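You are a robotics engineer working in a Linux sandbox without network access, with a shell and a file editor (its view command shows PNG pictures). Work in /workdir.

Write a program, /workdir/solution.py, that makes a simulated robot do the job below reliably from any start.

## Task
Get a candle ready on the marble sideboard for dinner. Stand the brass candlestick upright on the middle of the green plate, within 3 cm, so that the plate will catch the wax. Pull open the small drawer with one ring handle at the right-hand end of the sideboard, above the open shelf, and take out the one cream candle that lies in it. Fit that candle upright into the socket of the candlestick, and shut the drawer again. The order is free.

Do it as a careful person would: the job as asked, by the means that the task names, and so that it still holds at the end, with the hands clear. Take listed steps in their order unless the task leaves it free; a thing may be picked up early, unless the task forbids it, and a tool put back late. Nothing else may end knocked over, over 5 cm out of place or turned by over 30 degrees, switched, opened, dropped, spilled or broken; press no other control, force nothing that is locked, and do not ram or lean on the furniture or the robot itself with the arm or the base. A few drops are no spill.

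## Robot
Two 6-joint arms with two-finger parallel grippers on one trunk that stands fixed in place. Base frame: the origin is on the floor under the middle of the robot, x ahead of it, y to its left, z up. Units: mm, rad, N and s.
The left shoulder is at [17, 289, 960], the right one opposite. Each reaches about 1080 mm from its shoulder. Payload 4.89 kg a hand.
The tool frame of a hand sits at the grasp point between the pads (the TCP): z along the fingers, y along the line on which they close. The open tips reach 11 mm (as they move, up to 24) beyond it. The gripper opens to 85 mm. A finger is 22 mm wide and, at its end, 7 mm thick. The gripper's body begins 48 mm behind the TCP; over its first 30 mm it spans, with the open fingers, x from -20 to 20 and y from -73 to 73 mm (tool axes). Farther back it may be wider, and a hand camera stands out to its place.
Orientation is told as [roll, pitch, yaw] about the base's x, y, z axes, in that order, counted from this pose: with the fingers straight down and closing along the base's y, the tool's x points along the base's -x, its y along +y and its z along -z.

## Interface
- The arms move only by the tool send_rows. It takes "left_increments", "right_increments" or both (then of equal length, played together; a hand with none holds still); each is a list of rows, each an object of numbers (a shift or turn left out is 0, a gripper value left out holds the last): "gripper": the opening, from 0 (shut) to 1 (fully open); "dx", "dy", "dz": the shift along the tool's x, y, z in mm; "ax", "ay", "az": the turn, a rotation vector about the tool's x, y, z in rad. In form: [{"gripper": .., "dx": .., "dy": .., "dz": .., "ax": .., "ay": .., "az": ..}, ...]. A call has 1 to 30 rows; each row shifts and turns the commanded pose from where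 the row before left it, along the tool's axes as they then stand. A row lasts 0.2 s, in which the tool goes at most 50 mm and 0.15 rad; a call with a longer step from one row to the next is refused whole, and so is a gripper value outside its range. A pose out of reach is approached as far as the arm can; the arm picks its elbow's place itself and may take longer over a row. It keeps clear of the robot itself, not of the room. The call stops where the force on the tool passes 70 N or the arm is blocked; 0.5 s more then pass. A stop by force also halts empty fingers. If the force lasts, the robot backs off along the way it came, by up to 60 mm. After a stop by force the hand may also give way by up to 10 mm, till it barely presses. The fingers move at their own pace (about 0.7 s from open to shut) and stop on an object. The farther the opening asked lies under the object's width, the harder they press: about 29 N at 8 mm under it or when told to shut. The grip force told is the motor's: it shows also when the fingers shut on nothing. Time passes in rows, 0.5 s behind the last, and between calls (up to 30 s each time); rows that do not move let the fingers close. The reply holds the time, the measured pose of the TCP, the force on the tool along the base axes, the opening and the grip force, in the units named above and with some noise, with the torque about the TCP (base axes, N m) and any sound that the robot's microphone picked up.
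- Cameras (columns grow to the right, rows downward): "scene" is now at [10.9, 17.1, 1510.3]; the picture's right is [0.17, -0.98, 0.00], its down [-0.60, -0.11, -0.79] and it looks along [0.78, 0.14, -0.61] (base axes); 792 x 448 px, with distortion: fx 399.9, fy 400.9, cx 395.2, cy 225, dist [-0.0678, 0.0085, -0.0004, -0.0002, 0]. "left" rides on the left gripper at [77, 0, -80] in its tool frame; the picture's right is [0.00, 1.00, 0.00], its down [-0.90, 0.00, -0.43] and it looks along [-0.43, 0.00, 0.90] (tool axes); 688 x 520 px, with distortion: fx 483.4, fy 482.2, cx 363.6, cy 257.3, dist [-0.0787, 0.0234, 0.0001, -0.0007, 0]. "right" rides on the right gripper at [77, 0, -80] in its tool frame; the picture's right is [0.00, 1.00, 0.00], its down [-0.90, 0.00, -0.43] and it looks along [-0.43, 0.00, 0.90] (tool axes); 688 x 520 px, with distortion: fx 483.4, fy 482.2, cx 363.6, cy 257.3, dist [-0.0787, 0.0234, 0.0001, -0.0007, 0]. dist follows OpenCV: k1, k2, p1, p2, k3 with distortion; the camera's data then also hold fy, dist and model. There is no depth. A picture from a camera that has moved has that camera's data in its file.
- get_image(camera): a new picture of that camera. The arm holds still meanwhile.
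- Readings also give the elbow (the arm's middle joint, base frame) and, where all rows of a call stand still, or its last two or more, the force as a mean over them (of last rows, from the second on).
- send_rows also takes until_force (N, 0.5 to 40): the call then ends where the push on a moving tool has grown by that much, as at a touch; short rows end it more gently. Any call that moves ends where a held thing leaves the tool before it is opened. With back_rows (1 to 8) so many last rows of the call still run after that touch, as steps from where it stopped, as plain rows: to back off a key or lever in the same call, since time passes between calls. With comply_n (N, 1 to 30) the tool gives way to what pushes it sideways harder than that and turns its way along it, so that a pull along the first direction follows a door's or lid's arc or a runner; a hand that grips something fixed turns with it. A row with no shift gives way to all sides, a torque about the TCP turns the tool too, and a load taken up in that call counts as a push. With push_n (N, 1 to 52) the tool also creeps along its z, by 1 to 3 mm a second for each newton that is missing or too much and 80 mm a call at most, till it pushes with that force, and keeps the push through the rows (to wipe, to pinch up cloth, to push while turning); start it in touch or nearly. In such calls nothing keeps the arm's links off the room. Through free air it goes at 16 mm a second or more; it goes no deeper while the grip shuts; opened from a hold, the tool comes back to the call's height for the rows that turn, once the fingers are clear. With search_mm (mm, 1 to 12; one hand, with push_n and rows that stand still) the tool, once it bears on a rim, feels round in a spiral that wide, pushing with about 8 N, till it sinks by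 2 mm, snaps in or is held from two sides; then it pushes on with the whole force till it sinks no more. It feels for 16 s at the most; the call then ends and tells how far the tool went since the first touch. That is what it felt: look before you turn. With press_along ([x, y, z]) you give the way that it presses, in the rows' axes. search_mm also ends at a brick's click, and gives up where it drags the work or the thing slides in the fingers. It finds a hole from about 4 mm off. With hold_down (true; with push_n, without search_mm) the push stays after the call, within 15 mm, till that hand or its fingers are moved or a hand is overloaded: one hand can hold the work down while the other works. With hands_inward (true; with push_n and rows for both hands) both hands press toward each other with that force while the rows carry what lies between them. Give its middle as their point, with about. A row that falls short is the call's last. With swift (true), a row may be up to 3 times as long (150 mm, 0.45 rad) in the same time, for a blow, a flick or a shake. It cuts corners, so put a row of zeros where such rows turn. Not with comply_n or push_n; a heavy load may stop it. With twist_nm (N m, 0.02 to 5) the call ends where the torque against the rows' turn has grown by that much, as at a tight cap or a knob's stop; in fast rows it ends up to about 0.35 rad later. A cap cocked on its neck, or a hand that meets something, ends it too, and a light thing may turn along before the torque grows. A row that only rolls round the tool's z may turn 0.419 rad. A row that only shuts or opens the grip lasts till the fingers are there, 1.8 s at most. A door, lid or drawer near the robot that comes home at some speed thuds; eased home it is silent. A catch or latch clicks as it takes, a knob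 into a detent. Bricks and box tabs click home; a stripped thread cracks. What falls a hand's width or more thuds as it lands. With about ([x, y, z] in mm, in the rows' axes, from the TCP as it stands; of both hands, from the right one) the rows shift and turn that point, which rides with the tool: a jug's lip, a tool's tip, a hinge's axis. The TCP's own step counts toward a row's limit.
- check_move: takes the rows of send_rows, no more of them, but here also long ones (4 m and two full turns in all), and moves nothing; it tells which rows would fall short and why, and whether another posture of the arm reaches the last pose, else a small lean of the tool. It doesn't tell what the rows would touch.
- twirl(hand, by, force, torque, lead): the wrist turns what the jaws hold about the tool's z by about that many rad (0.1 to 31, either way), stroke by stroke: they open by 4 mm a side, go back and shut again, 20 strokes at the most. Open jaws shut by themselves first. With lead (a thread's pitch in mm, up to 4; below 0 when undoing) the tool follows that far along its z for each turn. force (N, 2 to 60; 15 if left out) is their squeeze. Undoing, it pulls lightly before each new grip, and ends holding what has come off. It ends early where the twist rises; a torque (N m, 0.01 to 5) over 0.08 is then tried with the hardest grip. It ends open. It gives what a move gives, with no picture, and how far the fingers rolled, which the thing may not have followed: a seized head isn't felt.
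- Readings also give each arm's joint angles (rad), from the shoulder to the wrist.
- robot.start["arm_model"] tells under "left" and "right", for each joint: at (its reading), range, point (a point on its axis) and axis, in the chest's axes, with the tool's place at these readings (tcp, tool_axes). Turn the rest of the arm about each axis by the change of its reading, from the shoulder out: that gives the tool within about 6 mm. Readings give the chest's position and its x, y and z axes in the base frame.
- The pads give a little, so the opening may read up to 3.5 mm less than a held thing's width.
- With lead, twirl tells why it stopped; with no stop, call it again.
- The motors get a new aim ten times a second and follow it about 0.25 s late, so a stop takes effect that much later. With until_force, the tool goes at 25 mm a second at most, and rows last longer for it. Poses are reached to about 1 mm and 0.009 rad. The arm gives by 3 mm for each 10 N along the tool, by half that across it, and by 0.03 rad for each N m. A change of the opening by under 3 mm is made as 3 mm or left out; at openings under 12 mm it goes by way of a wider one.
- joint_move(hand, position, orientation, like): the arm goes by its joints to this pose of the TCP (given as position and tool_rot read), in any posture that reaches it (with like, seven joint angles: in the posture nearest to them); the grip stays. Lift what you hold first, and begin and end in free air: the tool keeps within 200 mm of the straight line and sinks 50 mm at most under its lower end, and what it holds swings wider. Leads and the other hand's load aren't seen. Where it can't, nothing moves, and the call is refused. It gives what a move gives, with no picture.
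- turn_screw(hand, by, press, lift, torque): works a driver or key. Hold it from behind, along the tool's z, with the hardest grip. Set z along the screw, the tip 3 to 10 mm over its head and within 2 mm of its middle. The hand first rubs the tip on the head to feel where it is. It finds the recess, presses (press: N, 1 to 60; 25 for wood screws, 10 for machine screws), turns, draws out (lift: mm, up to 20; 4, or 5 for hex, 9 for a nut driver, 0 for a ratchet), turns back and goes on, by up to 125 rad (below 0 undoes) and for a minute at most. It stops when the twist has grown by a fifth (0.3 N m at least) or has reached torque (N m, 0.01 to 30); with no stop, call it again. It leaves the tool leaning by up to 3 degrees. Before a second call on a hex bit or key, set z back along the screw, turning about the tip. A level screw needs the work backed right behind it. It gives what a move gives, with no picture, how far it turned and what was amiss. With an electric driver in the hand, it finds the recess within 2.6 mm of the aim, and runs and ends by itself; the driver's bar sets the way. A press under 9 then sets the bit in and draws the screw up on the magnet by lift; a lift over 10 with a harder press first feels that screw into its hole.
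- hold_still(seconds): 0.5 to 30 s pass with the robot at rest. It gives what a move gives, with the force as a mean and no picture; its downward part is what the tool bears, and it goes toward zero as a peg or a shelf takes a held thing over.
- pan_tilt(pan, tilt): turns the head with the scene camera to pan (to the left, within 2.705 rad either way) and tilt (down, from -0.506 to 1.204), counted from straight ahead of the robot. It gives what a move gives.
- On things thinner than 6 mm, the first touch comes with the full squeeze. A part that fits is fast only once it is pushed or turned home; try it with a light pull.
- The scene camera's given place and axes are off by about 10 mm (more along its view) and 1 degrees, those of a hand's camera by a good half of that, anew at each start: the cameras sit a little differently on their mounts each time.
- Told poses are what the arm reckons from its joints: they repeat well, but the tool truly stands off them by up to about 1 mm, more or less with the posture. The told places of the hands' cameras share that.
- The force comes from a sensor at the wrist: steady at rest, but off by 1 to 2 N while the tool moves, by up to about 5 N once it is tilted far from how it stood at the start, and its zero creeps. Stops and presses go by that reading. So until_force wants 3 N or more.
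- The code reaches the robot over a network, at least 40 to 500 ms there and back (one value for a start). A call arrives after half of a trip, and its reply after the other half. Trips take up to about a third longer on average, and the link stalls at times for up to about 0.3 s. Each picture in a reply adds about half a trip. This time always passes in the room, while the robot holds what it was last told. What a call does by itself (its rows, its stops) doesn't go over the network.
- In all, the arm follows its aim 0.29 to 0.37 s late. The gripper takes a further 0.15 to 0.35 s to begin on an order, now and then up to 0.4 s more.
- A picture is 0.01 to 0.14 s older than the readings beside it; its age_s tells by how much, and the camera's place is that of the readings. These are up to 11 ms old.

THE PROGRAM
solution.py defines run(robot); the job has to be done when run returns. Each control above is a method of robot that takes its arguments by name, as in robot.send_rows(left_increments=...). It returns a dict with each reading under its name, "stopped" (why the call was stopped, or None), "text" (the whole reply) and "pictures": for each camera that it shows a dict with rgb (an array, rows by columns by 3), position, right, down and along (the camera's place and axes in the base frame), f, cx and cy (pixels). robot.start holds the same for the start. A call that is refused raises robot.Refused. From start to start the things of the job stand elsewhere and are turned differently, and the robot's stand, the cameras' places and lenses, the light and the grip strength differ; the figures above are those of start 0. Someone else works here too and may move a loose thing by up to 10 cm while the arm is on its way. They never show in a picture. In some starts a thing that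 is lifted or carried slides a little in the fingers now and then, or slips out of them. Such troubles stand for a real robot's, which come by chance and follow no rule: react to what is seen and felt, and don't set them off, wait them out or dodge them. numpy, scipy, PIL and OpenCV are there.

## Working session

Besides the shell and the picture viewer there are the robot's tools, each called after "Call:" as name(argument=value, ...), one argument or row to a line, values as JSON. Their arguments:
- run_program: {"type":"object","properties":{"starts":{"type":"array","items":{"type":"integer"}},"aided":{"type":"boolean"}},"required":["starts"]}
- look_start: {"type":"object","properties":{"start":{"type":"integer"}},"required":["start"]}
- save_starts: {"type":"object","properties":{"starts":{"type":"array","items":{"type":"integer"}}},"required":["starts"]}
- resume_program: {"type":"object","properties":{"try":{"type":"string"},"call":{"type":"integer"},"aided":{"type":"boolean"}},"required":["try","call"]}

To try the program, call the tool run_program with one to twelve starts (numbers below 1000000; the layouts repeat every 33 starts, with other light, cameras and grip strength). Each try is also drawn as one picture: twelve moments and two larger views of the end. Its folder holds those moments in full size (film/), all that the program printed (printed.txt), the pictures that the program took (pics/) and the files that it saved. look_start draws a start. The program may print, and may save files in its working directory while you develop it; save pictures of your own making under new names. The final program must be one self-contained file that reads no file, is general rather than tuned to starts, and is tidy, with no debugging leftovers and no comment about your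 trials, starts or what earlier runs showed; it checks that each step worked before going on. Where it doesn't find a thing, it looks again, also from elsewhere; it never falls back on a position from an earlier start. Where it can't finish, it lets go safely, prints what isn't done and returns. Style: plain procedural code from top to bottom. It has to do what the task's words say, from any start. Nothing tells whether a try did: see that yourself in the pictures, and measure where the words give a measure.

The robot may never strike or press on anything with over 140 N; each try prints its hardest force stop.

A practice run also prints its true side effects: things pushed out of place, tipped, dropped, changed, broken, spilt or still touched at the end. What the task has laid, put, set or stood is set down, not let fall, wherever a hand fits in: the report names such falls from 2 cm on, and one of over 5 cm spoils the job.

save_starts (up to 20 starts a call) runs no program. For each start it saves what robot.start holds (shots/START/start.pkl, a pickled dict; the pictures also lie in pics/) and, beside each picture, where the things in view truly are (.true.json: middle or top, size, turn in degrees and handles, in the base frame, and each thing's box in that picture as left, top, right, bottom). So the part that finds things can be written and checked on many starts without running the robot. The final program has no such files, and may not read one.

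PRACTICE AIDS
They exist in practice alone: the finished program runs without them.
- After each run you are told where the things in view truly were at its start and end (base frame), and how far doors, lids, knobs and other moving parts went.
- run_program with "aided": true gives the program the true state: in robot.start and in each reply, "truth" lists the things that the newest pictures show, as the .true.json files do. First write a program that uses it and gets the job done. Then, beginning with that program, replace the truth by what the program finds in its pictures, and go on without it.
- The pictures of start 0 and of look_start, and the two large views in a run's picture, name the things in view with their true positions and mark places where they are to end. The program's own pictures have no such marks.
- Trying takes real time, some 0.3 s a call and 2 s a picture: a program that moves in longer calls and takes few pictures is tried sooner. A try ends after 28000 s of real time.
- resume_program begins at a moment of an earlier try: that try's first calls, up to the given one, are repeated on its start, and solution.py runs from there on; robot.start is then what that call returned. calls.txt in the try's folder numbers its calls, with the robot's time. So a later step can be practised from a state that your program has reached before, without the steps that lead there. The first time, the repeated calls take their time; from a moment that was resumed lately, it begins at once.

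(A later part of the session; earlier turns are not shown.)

```bash
cd /workdir/dev; cat p3_find.py
```

```text
# ---------------------------------------------------------------- looking

def adjust_camera(bot, hand, picture):
    """Set a hand's camera true by its wide open fingers, if the picture shows them better than any before."""
    if opening(bot, hand) > WIDE_OPEN - 1 and bot.mount_quality[hand] < .93:
        mount, quality = camera_mount(picture)
        if quality > bot.mount_quality[hand]:
            bot.mount[hand], bot.mount_quality[hand] = mount, quality


def look(bot, camera):
    rest(bot)
    picture = bot.robot.get_image(camera=camera)["pictures"][camera]
    if camera in SIDE:
        adjust_camera(bot, camera, picture)
    return make_view(picture, bot.mount.get(camera))


def view_poses(bot, hand, target, pitches, distances, ahead=None):
    """Free tool poses from which the hand's camera sees target, the better ones first, each with its line of sight."""
    ahead = heading_of(target - bot.base[hand]) if ahead is None else ahead
    choices = sorted(product(range(-100, 101, 10), enumerate(pitches), enumerate(distances)),
                     key=lambda c: abs(c[0]) / 30 + .6 * c[1][0] + c[2][0])
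    places, axes = map(np.array, zip(*[camera_pose(target, ahead + deg(a), deg(pitch), distance)
                                       for a, (_, pitch), (_, distance) in choices]))
    sights = target - places - axes @ CAMERA_AT
    rays = target - sights[:, None] * np.linspace(.25, 1, 16)[:, None]
    balls, radii = arm_balls(bot, OTHER[hand], joints(bot, OTHER[hand]))
    open_sight = (np.linalg.norm(rays[:, :, None] - balls[0], axis=-1) - radii).min((1, 2)) > 15
    for urn in bot.things["urns"]:
        open_sight &= post_distance(rays, *urn).min(1) > 0
    usable = open_sight & (clearance(bot, hand, joints_for(bot, hand, places, axes)) > 35)
    return list(zip(places[usable], axes[usable], sights[usable]))


def views_of(bot, hand, target, pitches=(50, 35, 65, 20), distances=(350, 430, 520, 620), ahead=None):
    """Up to three views of target by a hand's camera, each from another side; the arm goes there as they are asked for."""
    tried = []
    for p, R, sight in view_poses(bot, hand, target, pitches, distances, ahead):
        if len(tried) < 3 and all(unit(sight) @ other < np.cos(deg(18)) for other in tried):
            tried.append(unit(sight))
            if not travel(bot, hand, p, R, width=WIDE_OPEN):
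                yield look(bot, hand)


def head_views(bot):
    """Views by the head's camera: as it stands, then turned to either side."""
    yield look(bot, "scene")
    pan = bot.robot.start["head pan, tilt"][0]
    for by, tilt in ((.3, .55), (-.3, .55), (0, .45), (.7, .6), (-.7, .6), (0, .65)):
        bot.now.update(bot.robot.pan_tilt(pan=pan + by, tilt=tilt))
        yield look(bot, "scene")


# ---------------------------------------------------------------- finding the things

def on_board(bot, inward, leftward, height=TOP):
    """A place given from the ring of the shut drawer: into the sideboard, along it to the left, and above the floor."""
    return bot.board[0] + bot.board[1] @ [inward, leftward, height]


def note_board(bot, p, R):
    bot.board = flat(p), axes_at(heading_of(R[:, 0]))
    bot.things["urns"] = [(on_board(bot, *urn), *size) for urn in URNS for size in ((75, TOP, 1100), (150, 1100, 1380))]


def note_stick(bot, foot):
    bot.stick = foot
    bot.things["stick"] = [(foot, 55, TOP, foot[2] + 25), (foot, 28, TOP, foot[2] + STICK_HEIGHT)]
    if bot.candle_fitted:
        bot.things["stick"].append((foot, 22, TOP, foot[2] + STICK_HEIGHT - SOCKET_DEPTH + CANDLE_LENGTH))


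def note_candle(bot, fitted):
    bot.candle_fitted = fitted
    note_stick(bot, bot.stick)


def see_sideboard(bot, view):
    """Find the right front corner of the marble anywhere in the view."""
    ahead = heading_of(view.axes[:, 2])
    poses = [(flat(view.at) + 750 * level(ahead), axes_at(ahead + deg(a))) for a in range(-60, 61, 4)]
    rough = search([view], pale, slab_outline, poses, grid((level(ahead), 450, 25), (level(ahead + np.pi / 2), 800, 25)), 25)
    seen, quality = fit([view], pale, slab_outline, rough, (30, 30, 0, 1, 1, 4), (16, 8, 4, 2.5))
    if quality > .8:
        note_board(bot, *seen)
    return quality > .8


def see_corner(bot, view):
    """Correct the sideboard's place by a hand's view of the marble's corner with the drawer's ring under it."""
    p, R = bot.board
    poses = [(p, R @ axes_at(deg(a))) for a in range(-4, 5, 2)]
    rough = search([view], pale, slab_outline, poses, grid((R[:, 0], 72, 8), (R[:, 1], 72, 8)), 8)
    seen, quality = fit([view], pale, slab_outline, rough, (15, 15, 0, 0, 0, 3), (12, 6, 3, 2.5))
    ring = see_ring(view, seen) if quality > .5 else None
    if ring is not None:
        note_board(bot, ring, seen[1])
    return ring is not None


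def see_ring(view, board):
    """The middle of the drawer's ring, if it hangs near the place where it does when the drawer is shut."""
    p, R = board
    rough = search([view], bright, ring_outline, [(p + RING_HEIGHT * UP, R)], grid((R[:, 0], 24, 3), (R[:, 1], 24, 2), (UP, 6, 3)), 2.5)
    (p, _), quality = fit([view], bright, ring_outline, rough, (6, 6, 2, 0, 0, 0), (5, 3, 2.5))
    return p if quality > .55 else None


def places_on_top(bot, view):
    """Places 70 mm apart on the marble that the view shows, and finer steps round them."""
    places = [on_board(bot, u, v) for u, v in product(range(20, 450, 70), range(-170, 1000, 70))
              if min(length(np.subtract(urn, (u, v))) for urn in URNS) > 100]
    poses = [(p, np.eye(3)) for p in places if length(flat(p - view.at)) > 70
             and in_picture(view, p + np.outer((0, 70), UP), -60).any()]
    return poses, grid(*[(way, 35, 5) for way in bot.board[1].T[:2]])


def see_plate(bot, view):
    """Find the plate on the marble."""
    poses, shifts = places_on_top(bot, view)
    if not poses:
        return False
    rough = search([view], green, plate_outline, poses, shifts, 8)
    (p, _), quality = fit([view], green, plate_outline, rough, (10, 10, 2, 0, 0, 0))
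    found = quality * in_picture(view, plate_outline(view, p, np.eye(3))[0]).mean() > .45
    if found:
        bot.plate = flat(p) + (TOP + PLATE_FLOOR) * UP
        bot.things["plate"] = [(bot.plate, PLATE_RADIUS, TOP, TOP + PLATE_RIM)]
    return found


def stances(bot, p):
    """The poses in which the candlestick may stand with its stem over p: upright or, on the plate's rim, leaning."""
    away = np.inf if bot.plate is None else length(flat(p - bot.plate))
    if not 12 < away < PLATE_RADIUS + FOOT_RADIUS:
        return [(flat(p) + (TOP + PLATE_FLOOR * (away < PLATE_RADIUS)) * UP, np.eye(3))]
    return [(flat(p - STICK_STEM * R[:, 2]) + (TOP + PLATE_FLOOR + FOOT_RADIUS * length(R[:2, 2])) * UP, R)
            for R in (turn(unit(np.cross(UP, bot.plate - p)) * deg(lean)) for lean in range(-12, 13, 2))]


def fit_stick(bot, view, p):
    """The pose of the candlestick near p as the view shows it, or None."""
    X, Y, _ = np.eye(3)
    rough = search([view], brass, stick_outline, stances(bot, p), grid((X, 16, 2), (Y, 16, 2), (UP, 4, 2)), 2)
    seen, quality = fit([view], brass, clear_stick_outline, rough, (5, 5, 3, .5, .5, 0), (9, 8, 4, 2.5))
    in_sight = in_picture(view, clear_stick_outline(view, *seen)[0]).sum() / len(stick_outline(view, *seen)[0])
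    return seen if quality > .55 and in_sight > .35 else None


def see_stick(bot, view):
    """Find the candlestick on the marble or on the plate."""
    poses, shifts = places_on_top(bot, view)
    seen = fit_stick(bot, view, search([view], brass, stick_outline, poses, shifts, 4)[0]) if poses else None
    if seen is None and bot.stick is not None:
        seen = fit_stick(bot, view, bot.stick)
    if seen is not None:
        foot = seen[0] + STICK_STEM * (seen[1][:, 2] - UP)
        possible = stances(bot, foot)
        note_stick(bot, possible[0][0] if len(possible) == 1 else foot)
    return seen is not None


def likely_places(bot, thing, see):
    """Where to look for a thing: where it was last seen, where the head sees it now, and along the whole top."""
    if getattr(bot, thing) is not None:
        yield getattr(bot, thing)
    if any(see(bot, view) for view in head_views(bot)):
        yield getattr(bot, thing)
    for leftward in (50, 350, 650):
        yield on_board(bot, 180, leftward)


def find(bot, thing, hands):
    """Look closely for the "plate" or the "stick". Returns the hand that saw it, which stays where it is."""
    see = {"plate": see_plate, "stick": see_stick}[thing]
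    for place in likely_places(bot, thing, see):
        for hand in hands:
            if any(see(bot, view) for view in views_of(bot, hand, place + 40 * UP)):
                return hand
            park(bot, hand)
    raise Trouble(f"the {thing} is not to be seen standing on the sideboard")


def fit_candle_ends(views, outline, rough, slack):
    """Fit the candle's sides, find its ends along them, and fit it again."""
    seen, _ = fit(views, pale, outline, rough, slack)
    seen = search(views, pale, outline, [seen], grid((seen[1][:, 2], 60, 1)), 1.5)
    return fit(views, pale, outline, seen, slack, (4, 2.5, 2.5))


def fit_lying_candle(view, middle, R, reach):
    """The pose and quality of the candle's best fit, whichever way it points, within reach of middle in the plane of R."""
    poses = [(middle - CANDLE_LENGTH / 2 * R @ level(a), axes_along(R @ level(a))) for a in deg(range(0, 180, 3))]
    p, axes = search([view], pale, candle_outline, poses, grid((R[:, 0], reach[0], 12), (R[:, 1], reach[1], 8)), 8)
    middle, fits = p + CANDLE_LENGTH / 2 * axes[:, 2], []
    for way in (axes[:, 2], -axes[:, 2]):
        ways = [turn(R[:, 2] * deg(a)) @ way for a in range(-3, 4)]
        poses = [(middle - CANDLE_LENGTH / 2 * w, axes_along(w)) for w in ways]
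        rough = search([view], pale, candle_outline, poses, grid((way, 90, 6), (np.cross(R[:, 2], way), 8, 2)), 2)
        fits.append(fit_candle_ends([view], candle_outline, rough, (2, 2, 2, .7, .7, 0)))
    return max(fits, key=lambda found: found[1])


def see_held_candle(views, tool, held):
    """The pose of the candle in a hand at the pose tool. It may have slid and swivelled since it sat there at held."""
    p, R = compose(tool, held)
    across = tool[1][:, 1]
    grip = p + (tool[0] - p) @ R[:, 2] * R[:, 2]
    poses = [(grip + Q @ (p - grip), Q @ R) for Q in [turn(across * deg(a)) for a in range(-15, 16)]]
    shifts = grid((R[:, 2], 30, 10), (across, 10, 2), (np.cross(R[:, 2], across), 9, 3))
    seen, quality = fit_candle_ends(views, butt_outline, search(views, pale, butt_outline, poses, shifts, 3), (3, 3, 3, 1.5, 1.5, 0))
    return seen if quality > .55 else None
```

```bash
cd /workdir/dev; cat p4_task.py
```

```text
# ---------------------------------------------------------------- looking round

def by_nearness(bot, place):
    return sorted(SIDE, key=lambda hand: length(place - bot.base[hand]))


def survey(bot):
    """Find the sideboard, the plate and the candlestick: from the head first, then more exactly by a hand."""
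    for hand in ("right", "left"):
        adjust_camera(bot, hand, bot.robot.start["pictures"][hand])
        park(bot, hand)
    for view in head_views(bot):
        if bot.board is not None or see_sideboard(bot, view):
            if all([bot.plate is not None or see_plate(bot, view), bot.stick is not None or see_stick(bot, view)]):
                bot.clutter = 0.
                break
    if bot.board is None:
        raise Trouble("the sideboard is not to be seen")
    corner, ahead = on_board(bot, 0, -30, 880), heading_of(bot.board[1][:, 0])
    for hand in by_nearness(bot, corner):
        seen = any(see_corner(bot, view) for view in views_of(bot, hand, corner, (40, 50, 30), (430, 370, 500), ahead))
        park(bot, hand)
        if seen:
            break
    else:
        raise Trouble("the drawer is not to be seen")
    for thing in ("plate", "stick"):
        if getattr(bot, thing) is None:
            park(bot, find(bot, thing, list(SIDE)))
    bot.clutter = 0.


# ---------------------------------------------------------------- the candlestick

def stick_grips(bot, hand, foot):
    """The tool axes in which the hand can come to the stem of the candlestick at foot and lift it, the better ones first."""
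    p, ahead = foot + STICK_STEM * UP, heading_of(foot - bot.base[hand]) - SIDE[hand] * .13
    return [R for R in (hand_axes(ahead + deg(a), deg(22)) for a in (0, 10, -10, 20, -20, 35, -35, 50, -50))
            if line_clearance(bot, hand, [(p - 130 * R[:, 2], R), (p, R), (p + 56 * UP, R)], ("stick", "plate")) > 5]


def next_carry(bot):
    """The hand that carries the candlestick and where to: the plate or, if it can't reach, where the other hand can."""
    takers = [hand for hand in by_nearness(bot, bot.stick) if stick_grips(bot, hand, bot.stick)]
    for hand in takers:
        if stick_grips(bot, hand, bot.plate):
            return hand, bot.plate
    places = [on_board(bot, u, v) for u, v in product(range(80, 300, 30), range(-100, 700, 30))]
    for place in sorted(places, key=lambda p: length(p - bot.base["left"]) + length(p - bot.base["right"])):
        if takers and length(place - bot.plate) > 190 and all(stick_grips(bot, hand, place) for hand in SIDE):
            return takers[0], place
    raise Trouble("the candlestick can't be brought to the plate")


def back_away(bot, hand):
    """Open the fingers and, if they are at the candlestick or over it, draw them off."""
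    set_fingers(bot, hand, WIDE_OPEN)
    bot.load[hand] = NO_LOAD
    bot.way_back.pop(hand, None)
    p, R = bot.aim[hand]
    if length(flat(p - bot.stick)) < 100:
        follow(bot, hand, [(p - 55 * unit(flat(R[:, 2])), R), (p - 130 * R[:, 2], R)], step=25)


def take_stick(bot, hand, R):
    """Close the hand on the stem, looking at each stage whether it still stands where it did."""
    foot = bot.stick
    p = foot + STICK_STEM * UP
    if travel(bot, hand, p - 130 * R[:, 2], R, width=WIDE_OPEN):
        return False
    for back, options in ((60, {}), (0, {"until_force": 6})):
        if not see_stick(bot, look(bot, hand)) or length(bot.stick - foot) > 25 or move(
                bot, hand, bot.stick + STICK_STEM * UP - back * R[:, 2], step=20, **options):
            move(bot, hand, p - 130 * R[:, 2])
            return False
    rest(bot)
    if 15 < set_fingers(bot, hand, 0) < 36:
        bot.way_back[hand] = []
        return True
    back_away(bot, hand)
    return False


def lower_stick(bot, hand, goal):
    """Lower the candlestick over goal until it touches. Returns how much too early it did."""
    move(bot, hand, flat(goal) + bot.aim[hand][0][2] * UP, step=10)
    rest(bot)
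    move(bot, hand, flat(goal) + (TOP + STICK_STEM - 12) * UP, step=4, until_force=4)
    rest(bot)
    return pose(bot, hand)[0][2] - goal[2] - STICK_STEM


def set_stick_down(bot, hand, goal):
    """Set the candlestick on goal. If it has slid and swivelled in the fingers, it touches early, on the edge of
    its foot. It is then eased upright in a loose grip, from a little farther back, since it settles ahead of the hand."""
    early = lower_stick(bot, hand, goal)
    held = opening(bot, hand) > 15
    if held and early > 6:
        log('EARLY', early)
        goal = goal - .4 * min(early, 30) * unit(flat(bot.aim[hand][1][:, 2]))
        shift(bot, hand, 8 * UP, step=4)
        lower_stick(bot, hand, goal)
        set_fingers(bot, hand, 35)
        move(bot, hand, goal + STICK_STEM * UP, step=3)
    return held


def carry_stick(bot, hand, goal):
    """Carry the candlestick low to goal; the other hand looks whether the plate is still there. True if it was set down."""
    height, onto_plate = (TOP + STICK_STEM + 56) * UP, goal is bot.plate
    stopped = move(bot, hand, flat(bot.aim[hand][0]) + height, step=10)
    for _ in range(3):
        grips = stick_grips(bot, hand, goal)
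        stopped = stopped or not grips or move(bot, hand, flat(goal) + height, grips[0], step=25, spin=.07)
        note_stick(bot, pose(bot, hand)[0] - STICK_STEM * UP)
        if stopped or not onto_plate or not any(see_plate(bot, view) for view in views_of(bot, OTHER[hand], goal + 30 * UP)):
            break
        if length(bot.plate - goal) < 25:
            break
        goal = bot.plate
        park(bot, OTHER[hand])
    if stopped:
        goal = flat(pose(bot, hand)[0]) + goal[2] * UP
    set_down = opening(bot, hand) > 15 and set_stick_down(bot, hand, goal)
    note_stick(bot, goal)
    back_away(bot, hand)
    return set_down


def stand_stick(bot, tolerance=8.):
    """Bring the candlestick onto the middle of the plate, until it has been set down and a close look shows it there."""
    set_down, misses = True, 0
    for attempt in range(10):
        eye = find(bot, "plate", by_nearness(bot, bot.plate))
        if not see_stick(bot, look(bot, eye)):
            park(bot, eye)
            find(bot, "stick", by_nearness(bot, bot.stick))
        for hand in SIDE:
            park(bot, hand)
        if set_down and length(flat(bot.stick - bot.plate)) < min(tolerance + 1.5 * attempt, 20):
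            return
        hand, goal = next_carry(bot)
        grips = stick_grips(bot, hand, bot.stick)
        if take_stick(bot, hand, grips[misses % len(grips)]):
            set_down, misses = carry_stick(bot, hand, goal), 0
        else:
            misses += 1
        park(bot, hand)
    raise Trouble("the candlestick would not come to stand on the middle of the plate")


# ---------------------------------------------------------------- the drawer

def drawer_axes(bot, out):
    """The hand gets steeper as the drawer comes out, so that the wrist keeps clear of the trunk."""
    return hand_axes(heading_of(bot.board[1][:, 0]), deg(np.interp(out, [0, DRAWER_PULL], [30, 75])))


def push_pose(bot, out, above=0.):
    """The shut fingertips on the drawer's front, beside the ring."""
    R = drawer_axes(bot, out)
    return on_board(bot, -out, 70, 835 + above) - 24 * R[:, 2], R


def pull_pose(bot, out):
    """The fingers on the sides of the ring, swung up toward the robot."""
    R = drawer_axes(bot, out)
    return on_board(bot, -25 - out, 0, RING_HEIGHT + 17.5) - 14 * R[:, 2], R


def drawer_hand(bot, pose_at):
    for hand in by_nearness(bot, bot.board[0]):
        if line_clearance(bot, hand, [pose_at(bot, out) for out in range(40, 411, 37)], ("drawer",)) > 0:
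            return hand
    raise Trouble("the drawer is out of reach")


def look_at_ring(bot, hand):
    """Bring the open hand before the shut drawer. Returns the middle of the ring, or None."""
    U, R = bot.board[1][:, 0], drawer_axes(bot, 0)
    for back, above in ((70, 30), (110, 60)):
        if not travel(bot, hand, on_board(bot, 0, 0, RING_HEIGHT + above) - back * U, R, width=WIDE_OPEN):
            ring = see_ring(look(bot, hand), bot.board)
            if ring is not None:
                return ring
    return None


def open_drawer(bot):
    """Take the ring by its sides, swing it up and pull; if it is lost on the way, shut the drawer and begin anew."""
    hand = drawer_hand(bot, pull_pose)
    for _ in range(4):
        ring = look_at_ring(bot, hand)
        if ring is None:
            break
        note_board(bot, ring, bot.board[1])
        U, R = bot.board[1][:, 0], drawer_axes(bot, 0)
        grip = on_board(bot, -13, 0, RING_HEIGHT + 6)
        follow(bot, hand, [(grip - 17 * U - 3 * UP, R), (grip, R)], step=15, width=75)
        if not 50 < set_fingers(bot, hand, 40) < 62:
            move(bot, hand, grip - 60 * U + 25 * UP, width=WIDE_OPEN, step=15)
            continue
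        swing = [(grip + 25 * (UP * (1 - np.cos(a)) - U * np.sin(a)), R) for a in deg([15, 30, 45, 60, 75])]
        bot.drawer_out = DRAWER_PULL
        stopped = follow(bot, hand, swing, step=10) or follow(
            bot, hand, [pull_pose(bot, out) for out in np.linspace(0, DRAWER_PULL, 29)[1:]])
        pulled = not stopped and opening(bot, hand) > 50
        set_fingers(bot, hand, 75)
        shift(bot, hand, 160 * UP if pulled else 200 * UP - 60 * bot.aim[hand][1][:, 2])
        if pulled:
            return park(bot, hand)
        shut_drawer(bot)
    raise Trouble("the drawer could not be pulled open by its ring")


def shut_drawer(bot):
    """Ease the drawer home with the fingertips, until its ring hangs where it did."""
    hand, U = drawer_hand(bot, push_pose), bot.board[1][:, 0]
    for _ in range(3):
        out = bot.drawer_out + 25
        if travel(bot, hand, *push_pose(bot, out, 120), width=0) or move(bot, hand, *push_pose(bot, out), step=8, until_force=8):
            shift(bot, hand, 100 * UP)
            bot.drawer_out = min(bot.drawer_out + 15, 400.)
            continue
        if not follow(bot, hand, [push_pose(bot, t) for t in np.linspace(out, 8, 27)], until_force=25):
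            move(bot, hand, *push_pose(bot, -18), step=.6, until_force=15)
        p, R = pose(bot, hand)
        bot.drawer_out = max(0., SLAB_FRONT - (p + 24 * R[:, 2] - bot.board[0]) @ U)
        shift(bot, hand, 30 * UP - 60 * U, step=20)
        if bot.drawer_out < 5:
            ring = look_at_ring(bot, hand)
            if ring is not None and (ring - bot.board[0]) @ U > -3:
                bot.drawer_out = 0.
                return park(bot, hand)
            bot.drawer_out = DRAWER_PULL
    raise Trouble("the drawer would not shut")


# ---------------------------------------------------------------- the candle

def socket_axes(bot, hand):
    """Tool axes in which the hand can lower the candle into the socket and draw back, or None."""
    p = bot.stick + (STICK_HEIGHT + CANDLE_MIDDLE) * UP
    for a in (30, 40, 20, 50, 60, -40, -50, -30, -60, -20, 70, -70):
        heading = heading_of(bot.stick - bot.base[hand]) + SIDE[hand] * deg(a)
        R, flatter, steeper = (hand_axes(heading, deg(pitch)) @ np.diag([-1., -1., 1.]) for pitch in (15, 9, 21))
        way = [(p + 70 * UP, R), (p, flatter), (p, steeper), (p - 35 * UP, R), (p - 35 * UP - 130 * R[:, 2], R)]
        if line_clearance(bot, hand, way, ("stick",)) > 15:
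            return R
    return None


def candle_grip(candle):
    """The tool pose on the middle of the lying candle, with the hand's camera toward the wick."""
    butt, axis = candle[0], candle[1][:, 2]
    across = unit(np.cross(UP, axis))
    R = hand_axes(heading_of(-axis), deg(75) + np.arcsin(axis[2]))
    return butt + CANDLE_MIDDLE * axis + 16 * np.cross(axis, across), R


def way_out(bot, candle, p, R):
    """Tool poses that lift the candle clear; in the drawer its wick end is raised and it is drawn from under the marble."""
    butt, axis = candle[0], candle[1][:, 2]
    way = [(p + 12 * UP, R)]
    if butt[2] < TOP:
        Q = turn(unit(np.cross(axis, UP)) * max(0., deg(16) - np.arcsin(axis[2])))
        raised = butt + 12 * UP + Q @ (p - butt) + 15 * axis
        draw = max(0., (butt - bot.board[0]) @ bot.board[1][:, 0] + 42)
        way += [(raised, Q @ R), (raised + draw * Q @ axis, Q @ R)]
    return way + [(way[-1][0] + 130 * UP, way[-1][1])]


def find_candle(bot):
    """The pose of the candle: lying in the open drawer, leaning on the drawer's front, or lying on the marble."""
    R = bot.board[1]
    lying = on_board(bot, 270 - bot.drawer_out, 0, DRAWER_FLOOR + CANDLE_RADIUS), R, (96, 152)
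    leaning = on_board(bot, 160 - bot.drawer_out, 0, DRAWER_FLOOR + 63), R @ turn([0, deg(16), 0]), (48, 152)
    on_top = flat(bot.stick) + (TOP + CANDLE_RADIUS) * UP, R, (300, 400)
    for beds in ([lying, leaning], [on_top]):
        middle = beds[0][0]
        for hand in by_nearness(bot, middle):
            for view in views_of(bot, hand, middle, (60, 50, 70), (480, 420, 560), heading_of(R[:, 0])):
                candle, quality = max((fit_lying_candle(view, *bed) for bed in beds), key=lambda found: found[1])
                if quality > .6:
                    return candle
            park(bot, hand)
    raise Trouble("the candle is not to be seen")


def candle_hand(bot, candle):
    """A hand that can both take the candle and lower it into the socket; the other one is drawn back."""
    p, R = candle_grip(candle)
    way = [(p + 95 * UP, R), (p + 25 * UP, R)] + way_out(bot, candle, p, R)[2:]
    for hand in by_nearness(bot, p):
        park(bot, OTHER[hand])
        if socket_axes(bot, hand) is not None and line_clearance(bot, hand, way, ("drawer", "plate")) > 0:
            return hand
    raise Trouble("the candle can't be brought to the candlestick")


def take_candle(bot, hand, candle):
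    """Grip the lying candle and lift it clear. Returns its pose in the hand, or None."""
    p, R = candle_grip(candle)
    if travel(bot, hand, p + 95 * UP + 20 * candle[1][:, 2], R, width=50):
        return None
    seen, quality = fit([look(bot, hand)], pale, candle_outline, candle, (2, 2, 2, .7, .7, 0), (12, 6, 3, 2.5))
    if quality < .55:
        return None
    p, R = candle_grip(seen)
    move(bot, hand, p + 15 * UP, R, step=20)
    rest(bot)
    if move(bot, hand, p - 14 * UP, step=3, until_force=4):
        rest(bot)
        shift(bot, hand, 4.5 * UP)
    if pose(bot, hand)[0][2] < p[2] + 6 and 18 < set_fingers(bot, hand, 0) < 30:
        held = compose(inverse(pose(bot, hand)), seen)
        way = way_out(bot, seen, *bot.aim[hand])
        if not (follow(bot, hand, way[:-1], step=12, spin=.05) or move(bot, hand, *way[-1], step=25)) and opening(bot, hand) > 18:
            bot.load[hand] = np.array([[*(held[0] + s * held[1][:, 2]), 18] for s in np.linspace(0, CANDLE_LENGTH, 13)])
            bot.way_back[hand] = way[::-1]
            return held
        if opening(bot, hand) > 18:
            bot.way_back[hand] = way[:1]
            let_go(bot)
            return None
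    set_fingers(bot, hand, 50)
    shift(bot, hand, 110 * UP)
    return None


def socket_views(bot, eye):
    """Two views of the socket from sides well apart, both set so that they show it at its noted place."""
    rim = bot.stick + STICK_HEIGHT * UP
    poses = view_poses(bot, eye, rim + 30 * UP, (10, 20, 35), (250, 300, 360, 430, 500, 570))
    sights = np.array([sight for _, _, sight in poses]).reshape(-1, 3)
    behind = rim + unit(sights)[:, None] * np.linspace(0, 600, 25)[:, None]
    before_urn = post_distance(behind, *bot.things["urns"][0]).min(1) < 25
    blur = np.linalg.norm(sights, axis=1) * (1 - unit(sights)[:, 2]) * (1 + .6 * before_urn)
    ways = unit(flat(sights))
    worth = (np.abs(np.cross(ways[:, None], ways)[..., 2]) + .02) / np.hypot(blur[:, None], blur)
    untried, found = np.ones(len(poses), bool), []
    for _ in range(5):
        if len(found) == 2 or not untried.any():
            break
        if found:
            i = (worth[found[0][0]] * untried).argmax()
        else:
            pair = np.unravel_index((worth * np.outer(untried, untried)).argmax(), worth.shape)
            i = min(pair, key=lambda k: length(poses[k][0] - pose(bot, eye)[0]))
        untried &= unit(sights) @ unit(sights[i]) < np.cos(deg(8))
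        if not travel(bot, eye, *poses[i][:2], width=WIDE_OPEN):
            view = look(bot, eye)
            seen = fit_stick(bot, view, bot.stick)
            if seen is not None:
                found.append((i, view, seen[0] + STICK_HEIGHT * seen[1][:, 2]))
    if found:
        rim = np.average([top for _, _, top in found], 0, [blur[i] ** -4 for i, _, _ in found])
        note_stick(bot, flat(rim) + bot.stick[2] * UP)
    return [corrected(view, (top, np.eye(3)), (bot.stick + STICK_HEIGHT * UP, np.eye(3))) for _, view, top in found]


def hold_over_socket(bot, hand, held, gap):
    """Turn the held candle upright over the socket and bring its butt gently down to gap above the rim."""
    now = compose(pose(bot, hand), held)
    R = turn_between(now[1][:, 2], UP) @ bot.aim[hand][1]
    rim = bot.stick + STICK_HEIGHT * UP
    height = max(now[0][2] - rim[2], gap)
    shift(bot, hand, (rim[2] + height - now[0][2]) * UP, step=5)
    move(bot, hand, rim + height * UP - R @ held[0], R, step=10, spin=.04)
    if height > gap + 1 and shift(bot, hand, (gap - height) * UP, step=4, until_force=5):
        shift(bot, hand, gap * UP, step=5)


def lower_into_socket(bot, hand, held, doubtful):
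    """Lower the candle gently; where it meets the rim, try a little to either side along doubtful. True once it is home."""
    rim = bot.stick + STICK_HEIGHT * UP
    for nudge in (0, 1.2, -1.2):
        steer(bot, hand, held[0], rim + 3 * UP + nudge * doubtful)
        depth = 0.
        for push in (4, 10):
            touched = shift(bot, hand, (depth - SOCKET_DEPTH - 12) * UP, step=2, until_force=push)
            rest(bot)
            depth = rim[2] - compose(pose(bot, hand), held)[0][2]
            log('nudge', nudge, 'depth', depth, compose(pose(bot, hand), held)[0] - rim, touched and touched[:20])
            if opening(bot, hand) < 18:
                return False
            if depth < 4 or not touched:
                break
        if touched and depth > SOCKET_DEPTH - 8:
            return True
        shift(bot, hand, (max(depth, 0) + 3.5) * UP, step=5)
        if abs(depth) > 4:
            break
    shift(bot, hand, 5 * UP, step=5)
    return False


def insert_candle(bot, hand, held):
    """Carry the candle over the socket, line it up by the other hand's camera and lower it in. False if it is lost."""
    eye, over_socket = OTHER[hand], False
    for _ in range(10):
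        if not over_socket:
            R = socket_axes(bot, hand)
            over_socket = R is not None and not travel(bot, hand, bot.stick + (STICK_HEIGHT + 45) * UP - R @ held[0], R, 30, .1)
        if opening(bot, hand) < 18:
            return False
        views = socket_views(bot, eye) if over_socket else []
        if not views:
            park(bot, find(bot, "stick", [eye]))
            over_socket = False
            continue
        seen = see_held_candle(views, pose(bot, hand), held)
        if seen is None:
            shift(bot, hand, 10 * UP, step=5)
            continue
        held = compose(inverse(pose(bot, hand)), seen)
        log('candle over socket', seen[0] - bot.stick - STICK_HEIGHT * UP, np.degrees(seen[1][:2, 2]), 'held', held[0], held[1][:, 2])
        if length(seen[0] - bot.stick - (STICK_HEIGHT + 8) * UP) > 8 or seen[1][2, 2] < np.cos(deg(1.5)):
            hold_over_socket(bot, hand, held, 8)
            continue
        hold_over_socket(bot, hand, held, 4)
        if lower_into_socket(bot, hand, held, unit(sum(unit(flat(bot.stick - view.at)) for view in views))):
            return True
    raise Trouble("the candle would not go into the socket")


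def candle_stands(bot, view, least):
    """Whether the view shows at least so much of the outline of a candle that stands upright in the socket."""
    stick = fit_stick(bot, view, bot.stick)
    if stick is None:
        return False
    home = compose(stick, ((STICK_HEIGHT - SOCKET_DEPTH) * UP, np.eye(3)))
    seen, quality = fit([view], pale, fitted_outline, home, (1, 1, 2, 1.5, 1.5, 0))
    return quality > least and length(seen[0] - home[0]) < 6 and abs(seen[1][:, 2] @ view.axes[:, 0]) < np.sin(deg(5))


def fit_candle(bot):
    """Fetch the candle and fit it; if it slips from the fingers, find it and take it again."""
    for _ in range(6):
        candle = find_candle(bot)
        hand = candle_hand(bot, candle)
        held = take_candle(bot, hand, candle)
        if held is None:
            continue
        felt_home = insert_candle(bot, hand, held)
        back_away(bot, hand)
        note_candle(bot, True)
        park(bot, hand)
        views = views_of(bot, OTHER[hand], bot.stick + (STICK_HEIGHT + 30) * UP, (10, 20, 35), (360, 430, 500, 570))
        note_candle(bot, any(candle_stands(bot, view, .4 if felt_home else .6) for view in views))
        park(bot, OTHER[hand])
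        if bot.candle_fitted:
            return
    raise Trouble("the candle could not be taken and fitted")


# ---------------------------------------------------------------- the job

def let_go(bot):
    """Set down whatever a hand holds, where it came from or under it, and lift the open hand off it."""
    for hand, way in list(bot.way_back.items()):
        if way:
            travel(bot, hand, *way[0], step=30, spin=.1) or follow(bot, hand, way, step=12, spin=.05, until_force=8)
        shift(bot, hand, -60 * UP, step=4, until_force=4)
        if way:
            set_fingers(bot, hand, 50)
            shift(bot, hand, 130 * UP)
        back_away(bot, hand)


def run(robot):
    bot = connect(robot)
    steps = [("find the things", survey),
             ("stand the candlestick on the plate", stand_stick),
             ("open the drawer", open_drawer),
             ("fit the candle", fit_candle),
             ("shut the drawer", shut_drawer),
             ("check that the candlestick is on the middle of the plate", lambda bot: stand_stick(bot, 17.))]
    for i, (_, step) in enumerate(steps):
        try:
            step(bot)
        except (Trouble, robot.Refused) as trouble:
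            let_go(bot)
            print(f"Stopped, as {trouble}. Not done: {'; '.join(name for name, _ in steps[i:])}.")
            return
    print("The candle stands ready on the plate and the drawer is shut.")
```

```bash
cd /workdir/dev; cat faults.py; cat devlog.py; cat build.sh; cat brief.sh; cat summ.py; cat t18.py; ls ../runs | tail -30
```

```text
import fcntl as _fc, traceback as _tb
def _pop():
    with open('/workdir/dev/faults.txt','r+') as f:
        _fc.flock(f,_fc.LOCK_EX); L=f.read().split(); f.seek(0); f.truncate(); f.write('\n'.join(L[1:])); return L[0] if L else ''
_F={'name':None,'done':False}
def _is(n):
    if _F['name'] is None: _F['name']=_pop(); print('FAULT',_F['name'])
    return not _F['done'] and _F['name'].split(':')[0]==n
def _arg(): return [float(x) for x in _F['name'].split(':')[1].split(',')]
def _who(): return [f.name for f in _tb.extract_stack()]
_send=send
def send(bot,hand,rows,**o):
    w=_who()
    for n,fn,k in (('slip','take_candle',0),('ring','open_drawer',1),('drop','insert_candle',2)):
        if _is(n) and fn in w and len(rows)>=8 and 18<opening(bot,hand)<(30,60,30)[k] and not o and 'gripper' not in rows[0]:
            cut=int(_arg()[0]); _F['seen']=_F.get('seen',0)
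            if _F['seen']+len(rows)<cut: _F['seen']+=len(rows); break
            _F['done']=True; _send(bot,hand,rows[:cut-_F['seen']]); _send(bot,hand,[{'gripper':(.4,.9,.4)[k]}])
            if k==1: shift_=_send(bot,hand,[{'dz':-25}]); 
            bot.robot.hold_still(seconds=1); _send(bot,hand,[{'gripper':(0,.47,0)[k]}]); log('FAULT injected'); return 'the held thing left'
    return _send(bot,hand,rows,**o)
_carry=carry_stick
def carry_stick(bot,hand,goal):
    if _is('plate') and goal is bot.plate:
        _F['done']=True; goal=bot.plate=bot.plate+[*_arg(),0]; bot.things['plate']=[(bot.plate,PLATE_RADIUS,TOP,TOP+PLATE_RIM)]
    return _carry(bot,hand,goal)
_down=set_stick_down
def set_stick_down(bot,hand,goal):
    if _is('rim') or _is('late'):
        _F['done']=True; goal[:]=goal+[*_arg(),0]
    return _down(bot,hand,goal)
_stand=stand_stick
def stand_stick(bot,tolerance=8.):
    if _is('late'):
        hand,goal=next_carry(bot); find(bot,'plate',by_nearness(bot,bot.plate)); [park(bot,h) for h in SIDE]; find(bot,'stick',by_nearness(bot,bot.stick)); [park(bot,h) for h in SIDE]
        for _ in range(3):
            if take_stick(bot,hand,stick_grips(bot,hand,bot.stick)[0]): carry_stick(bot,hand,bot.plate); break
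        park(bot,hand); find(bot,'stick',by_nearness(bot,bot.stick)); [park(bot,h) for h in SIDE]; return
    return _stand(bot,tolerance)
_insert=insert_candle
def insert_candle(bot,hand,held):
    if _is('stick'):
        _F['done']=True; note_stick(bot,bot.stick+[*_arg(),0])
    if _is('held'):
        _F['done']=True; s,a=_arg(); Q=turn([0,deg(a),0]); held=Q@(held[0]+s*held[1][:,2]),Q@held[1]
    return _insert(bot,hand,held)
_lower=lower_into_socket
def lower_into_socket(bot,hand,held,doubtful):
    if _is('quit'): raise Trouble('test')
    if _is('miss'):
        _F['done']=True; held=held[0]+pose(bot,hand)[1].T@[*_arg(),0],held[1]
    return _lower(bot,hand,held,doubtful)
_takec=take_candle
def take_candle(bot,hand,candle):
    if _is('candle'):
        _F['done']=True; candle=candle[0]+[*_arg(),0],candle[1]
    return _takec(bot,hand,candle)

import pickle as _pickle, time as _time
class _Logged:
    def __init__(s, robot):
        s._r = robot; s.start = robot.start; s.Refused = robot.Refused; s.n = 0; s.h = 'left'; s.f = open('log.txt', 'w'); s.truth = {}; s.last = dict(robot.start); s._truth(robot.start)
    def _truth(s, r):
        for x in r.get('truth', []): s.truth[x['name'] + ('' if 'centre' in x else ' top')] = x
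    def __getattr__(s, name):
        def call(**kw):
            import traceback
            who = '>'.join(f.name for f in traceback.extract_stack()[:-1] if f.filename.endswith('solution.py') and f.name not in ('run', '_run', 'send', 'follow', '<module>'))
            r = getattr(s._r, name)(**kw); s.n += 1; s._truth(r); s.last.update(r)
            if name == 'get_image':
                d = {k: v for k, v in s.last.items() if k not in ('pictures', 'arm_model')}; d['who'] = who; d['camera'] = kw['camera']; d['pic'] = {k: v for k, v in r['pictures'][kw['camera']].items() if k != 'rgb'}
                _pickle.dump(d, open('p%03d.pkl' % s.n, 'wb')); s.f.write('%d %s PIC %s\n' % (s.n, who, kw['camera']))
            else:
                h = 'left' if 'left_increments' in kw else 'right' if 'right_increments' in kw else getattr(s, 'h', 'left'); s.h = h
                base = set(l.split(':')[0] for l in s.start['text'].split('\n'))
                extra = [l for l in r['text'].split('\n') if l.split(':')[0] not in base and 'joints allow' not in l]
                s.f.write('%d %s t%.0f %s %s F%s M%s op%s/%s %s %s\n' % (s.n, who, r['t'], h[0], r[h + '_position'], r[h + '_ft_force'], r[h + '_moment'], r[h + '_opening'], r[h + '_grip_force'], {k: v for k, v in kw.items() if 'incr' not in k} or '', ' '.join(extra)))
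            s.f.flush(); return r
        return call
def log(*a):
    with np.printoptions(precision=2, suppress=True, linewidth=200): _LOG.f.write('   # ' + ' '.join(str(round(x, 2)) if isinstance(x, float) else str(x) for x in a) + '\n'); _LOG.f.flush()
_run = run
def run(robot):
    global _LOG
    _LOG = _Logged(robot); t = _time.process_time(); _run(_LOG); log('cpu', _time.process_time() - t)
_fit = fit
def fit(views, kind, outline, pose, *a, **k):
    r = _fit(views, kind, outline, pose, *a, **k); nm = outline.__name__.replace('_outline', ''); T = _LOG.truth; e = ''
    p, R = r[0]
    key = {'stick': 'brass candlestick', 'clear_stick': 'brass candlestick', 'plate': 'side plate', 'candle': 'spare candle', 'butt': 'spare candle'}.get(nm)
    if key in T: e = p + R[:, 2] * {'stick': 76, 'clear_stick': 76, 'plate': 10}.get(nm, 178) - T[key]['centre']
    log('fit', nm, round(r[1], 2), p, 'err', e)
    return r
cd /workdir/dev; cat p1_motion.py p2_vision.py p3_find.py p4_task.py devlog.py > ../solution.py; python3 -m pyflakes ../solution.py 2>/dev/null; python3 -c "import ast;ast.parse(open('/workdir/solution.py').read())"
grep -v ">rest \|PIC\|fit finger" /workdir/runs/$1/log.txt | sed -E 's/ M\[[^]]*\]//; s/(left|right)_mean force: \[[^]]*\]//g; s/stopped in row ([0-9]+) \((left|right) hand\): the force on the tool changed.*/TOUCH/; s/<genexpr>>//g; s/<lambda>>//' | cut -c1-${2:-150}
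import sys,re,glob,numpy as np
for d in sorted(sum([glob.glob('/workdir/runs/'+a) for a in sys.argv[1:]],[])):
    L=open(d+'/log.txt').read().split('\n'); q={}; ev=[]; big=(0,'')
    for l in L:
        m=re.match(r'   # fit (\S+) ([\d.]+)',l)
        if m and m[1]!='finger': q.setdefault(m[1],[]).append(int(float(m[2])*100))
        if 'EARLY' in l: ev.append(l.strip())
        m=re.match(r'   # nudge (\S+) depth (\S+) (\[.*?\])',l)
        if m: ev.append('n%s:%.0f'%(m[1],float(m[2]))+(re.sub(r'\s+',' ',m[3]) if float(m[2])<20 else ''))
        m=re.match(r'   # candle over socket (\[.*?\]) (\[.*?\])',l)
        if m: ev.append('o'+re.sub(r'\s+',' ',m[1]+m[2]))
        m=re.match(r'(\d+) (\S+) t(\d+) .* F\[(.*?)\]',l)
        if m:
            f=np.linalg.norm(eval(m[4])); big=max(big,(round(f),m[1]+m[2][-30:]))
            if 'heard' in l: ev.append(m[1]+':'+re.search(r'heard: (\w+)',l)[1])
            if 'stopped' in l and 'changed by as much' not in l: ev.append('\n     STOP '+m[1]+' '+m[2]+' '+l[l.index('stopped'):][:130]+'\n    ')
    n=lambda s: sum(s in l and 'set_fingers' in l for l in L)
    print(d.split('/')[-1],'sticks',n('take_stick'),'rings',n('open_drawer')//2,'candles',n('take_candle'),'F',big,L[-2].strip()); print('   ',' '.join('%s:%s'%(k,','.join(map(str,v))) for k,v in q.items())); print('   ',*ev)
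exec(open('/workdir/dev/lib.py').read())
from multiprocessing import Pool
def job(d):
    out=[]; Rs=load_run(d); L=open(d+'/log.txt').read()
    ring=np.array([l for l in L.split('\n') if 'fit ring' in l][1].split('[')[1].split(']')[0].split(),float)
    s=int(d.split('start')[-1]); ang=deg(45) if s%33==27 else 0
    bot=Record(things={},drawer_out=385.); note_board(bot,ring,axes_at(ang)); M={}
    for r in Rs:
        c=r['camera']
        if c!='scene' and r[c+'_opening']>84 and M.get(c,(0,0))[1]<.93: M[c]=max(M.get(c,(None,.68)),camera_mount(r['pic']),key=lambda x:x[1])
        if 'find_candle' in r['who']:
            v=make_view(r['pic'],M[c][0]); R=bot.board[1]
            a=fit_lying_candle(v,on_board(bot,270-385,0,806),R,(96,152)); b=fit_lying_candle(v,on_board(bot,160-385,0,856),R@turn([0,deg(16),0]),(48,152))
            T=r['T'].get('spare candle',{}).get('centre')
            out.append('%s lying %.2f leaning %.2f butt-in %.0f'%(d[-11:],a[1],b[1],(a[0][0]-ring)@R[:,0])+('' if T is None else ' err %s %s'%(a[0][0]+178*a[0][1][:,2]-T,b[0][0]+178*b[0][1][:,2]-T)))
    return out
with Pool(2) as P:
    for o in P.map(job,sorted(d for d in glob.glob('/workdir/runs/01[678]_*') if not d.endswith('018_start6'))): print(*o,sep='\n')
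015_start12
015_start13
015_start14
015_start23
015_start8
015_start9
016_start42
016_start50
016_start52
016_start53
016_start55
016_start57
016_start58
016_start59
016_start60
016_start61
016_start62
016_start63
017_start0
017_start1
017_start10
017_start2
017_start5
017_start8
018_start11
018_start13
018_start3
018_start4
018_start6
018_start7
```

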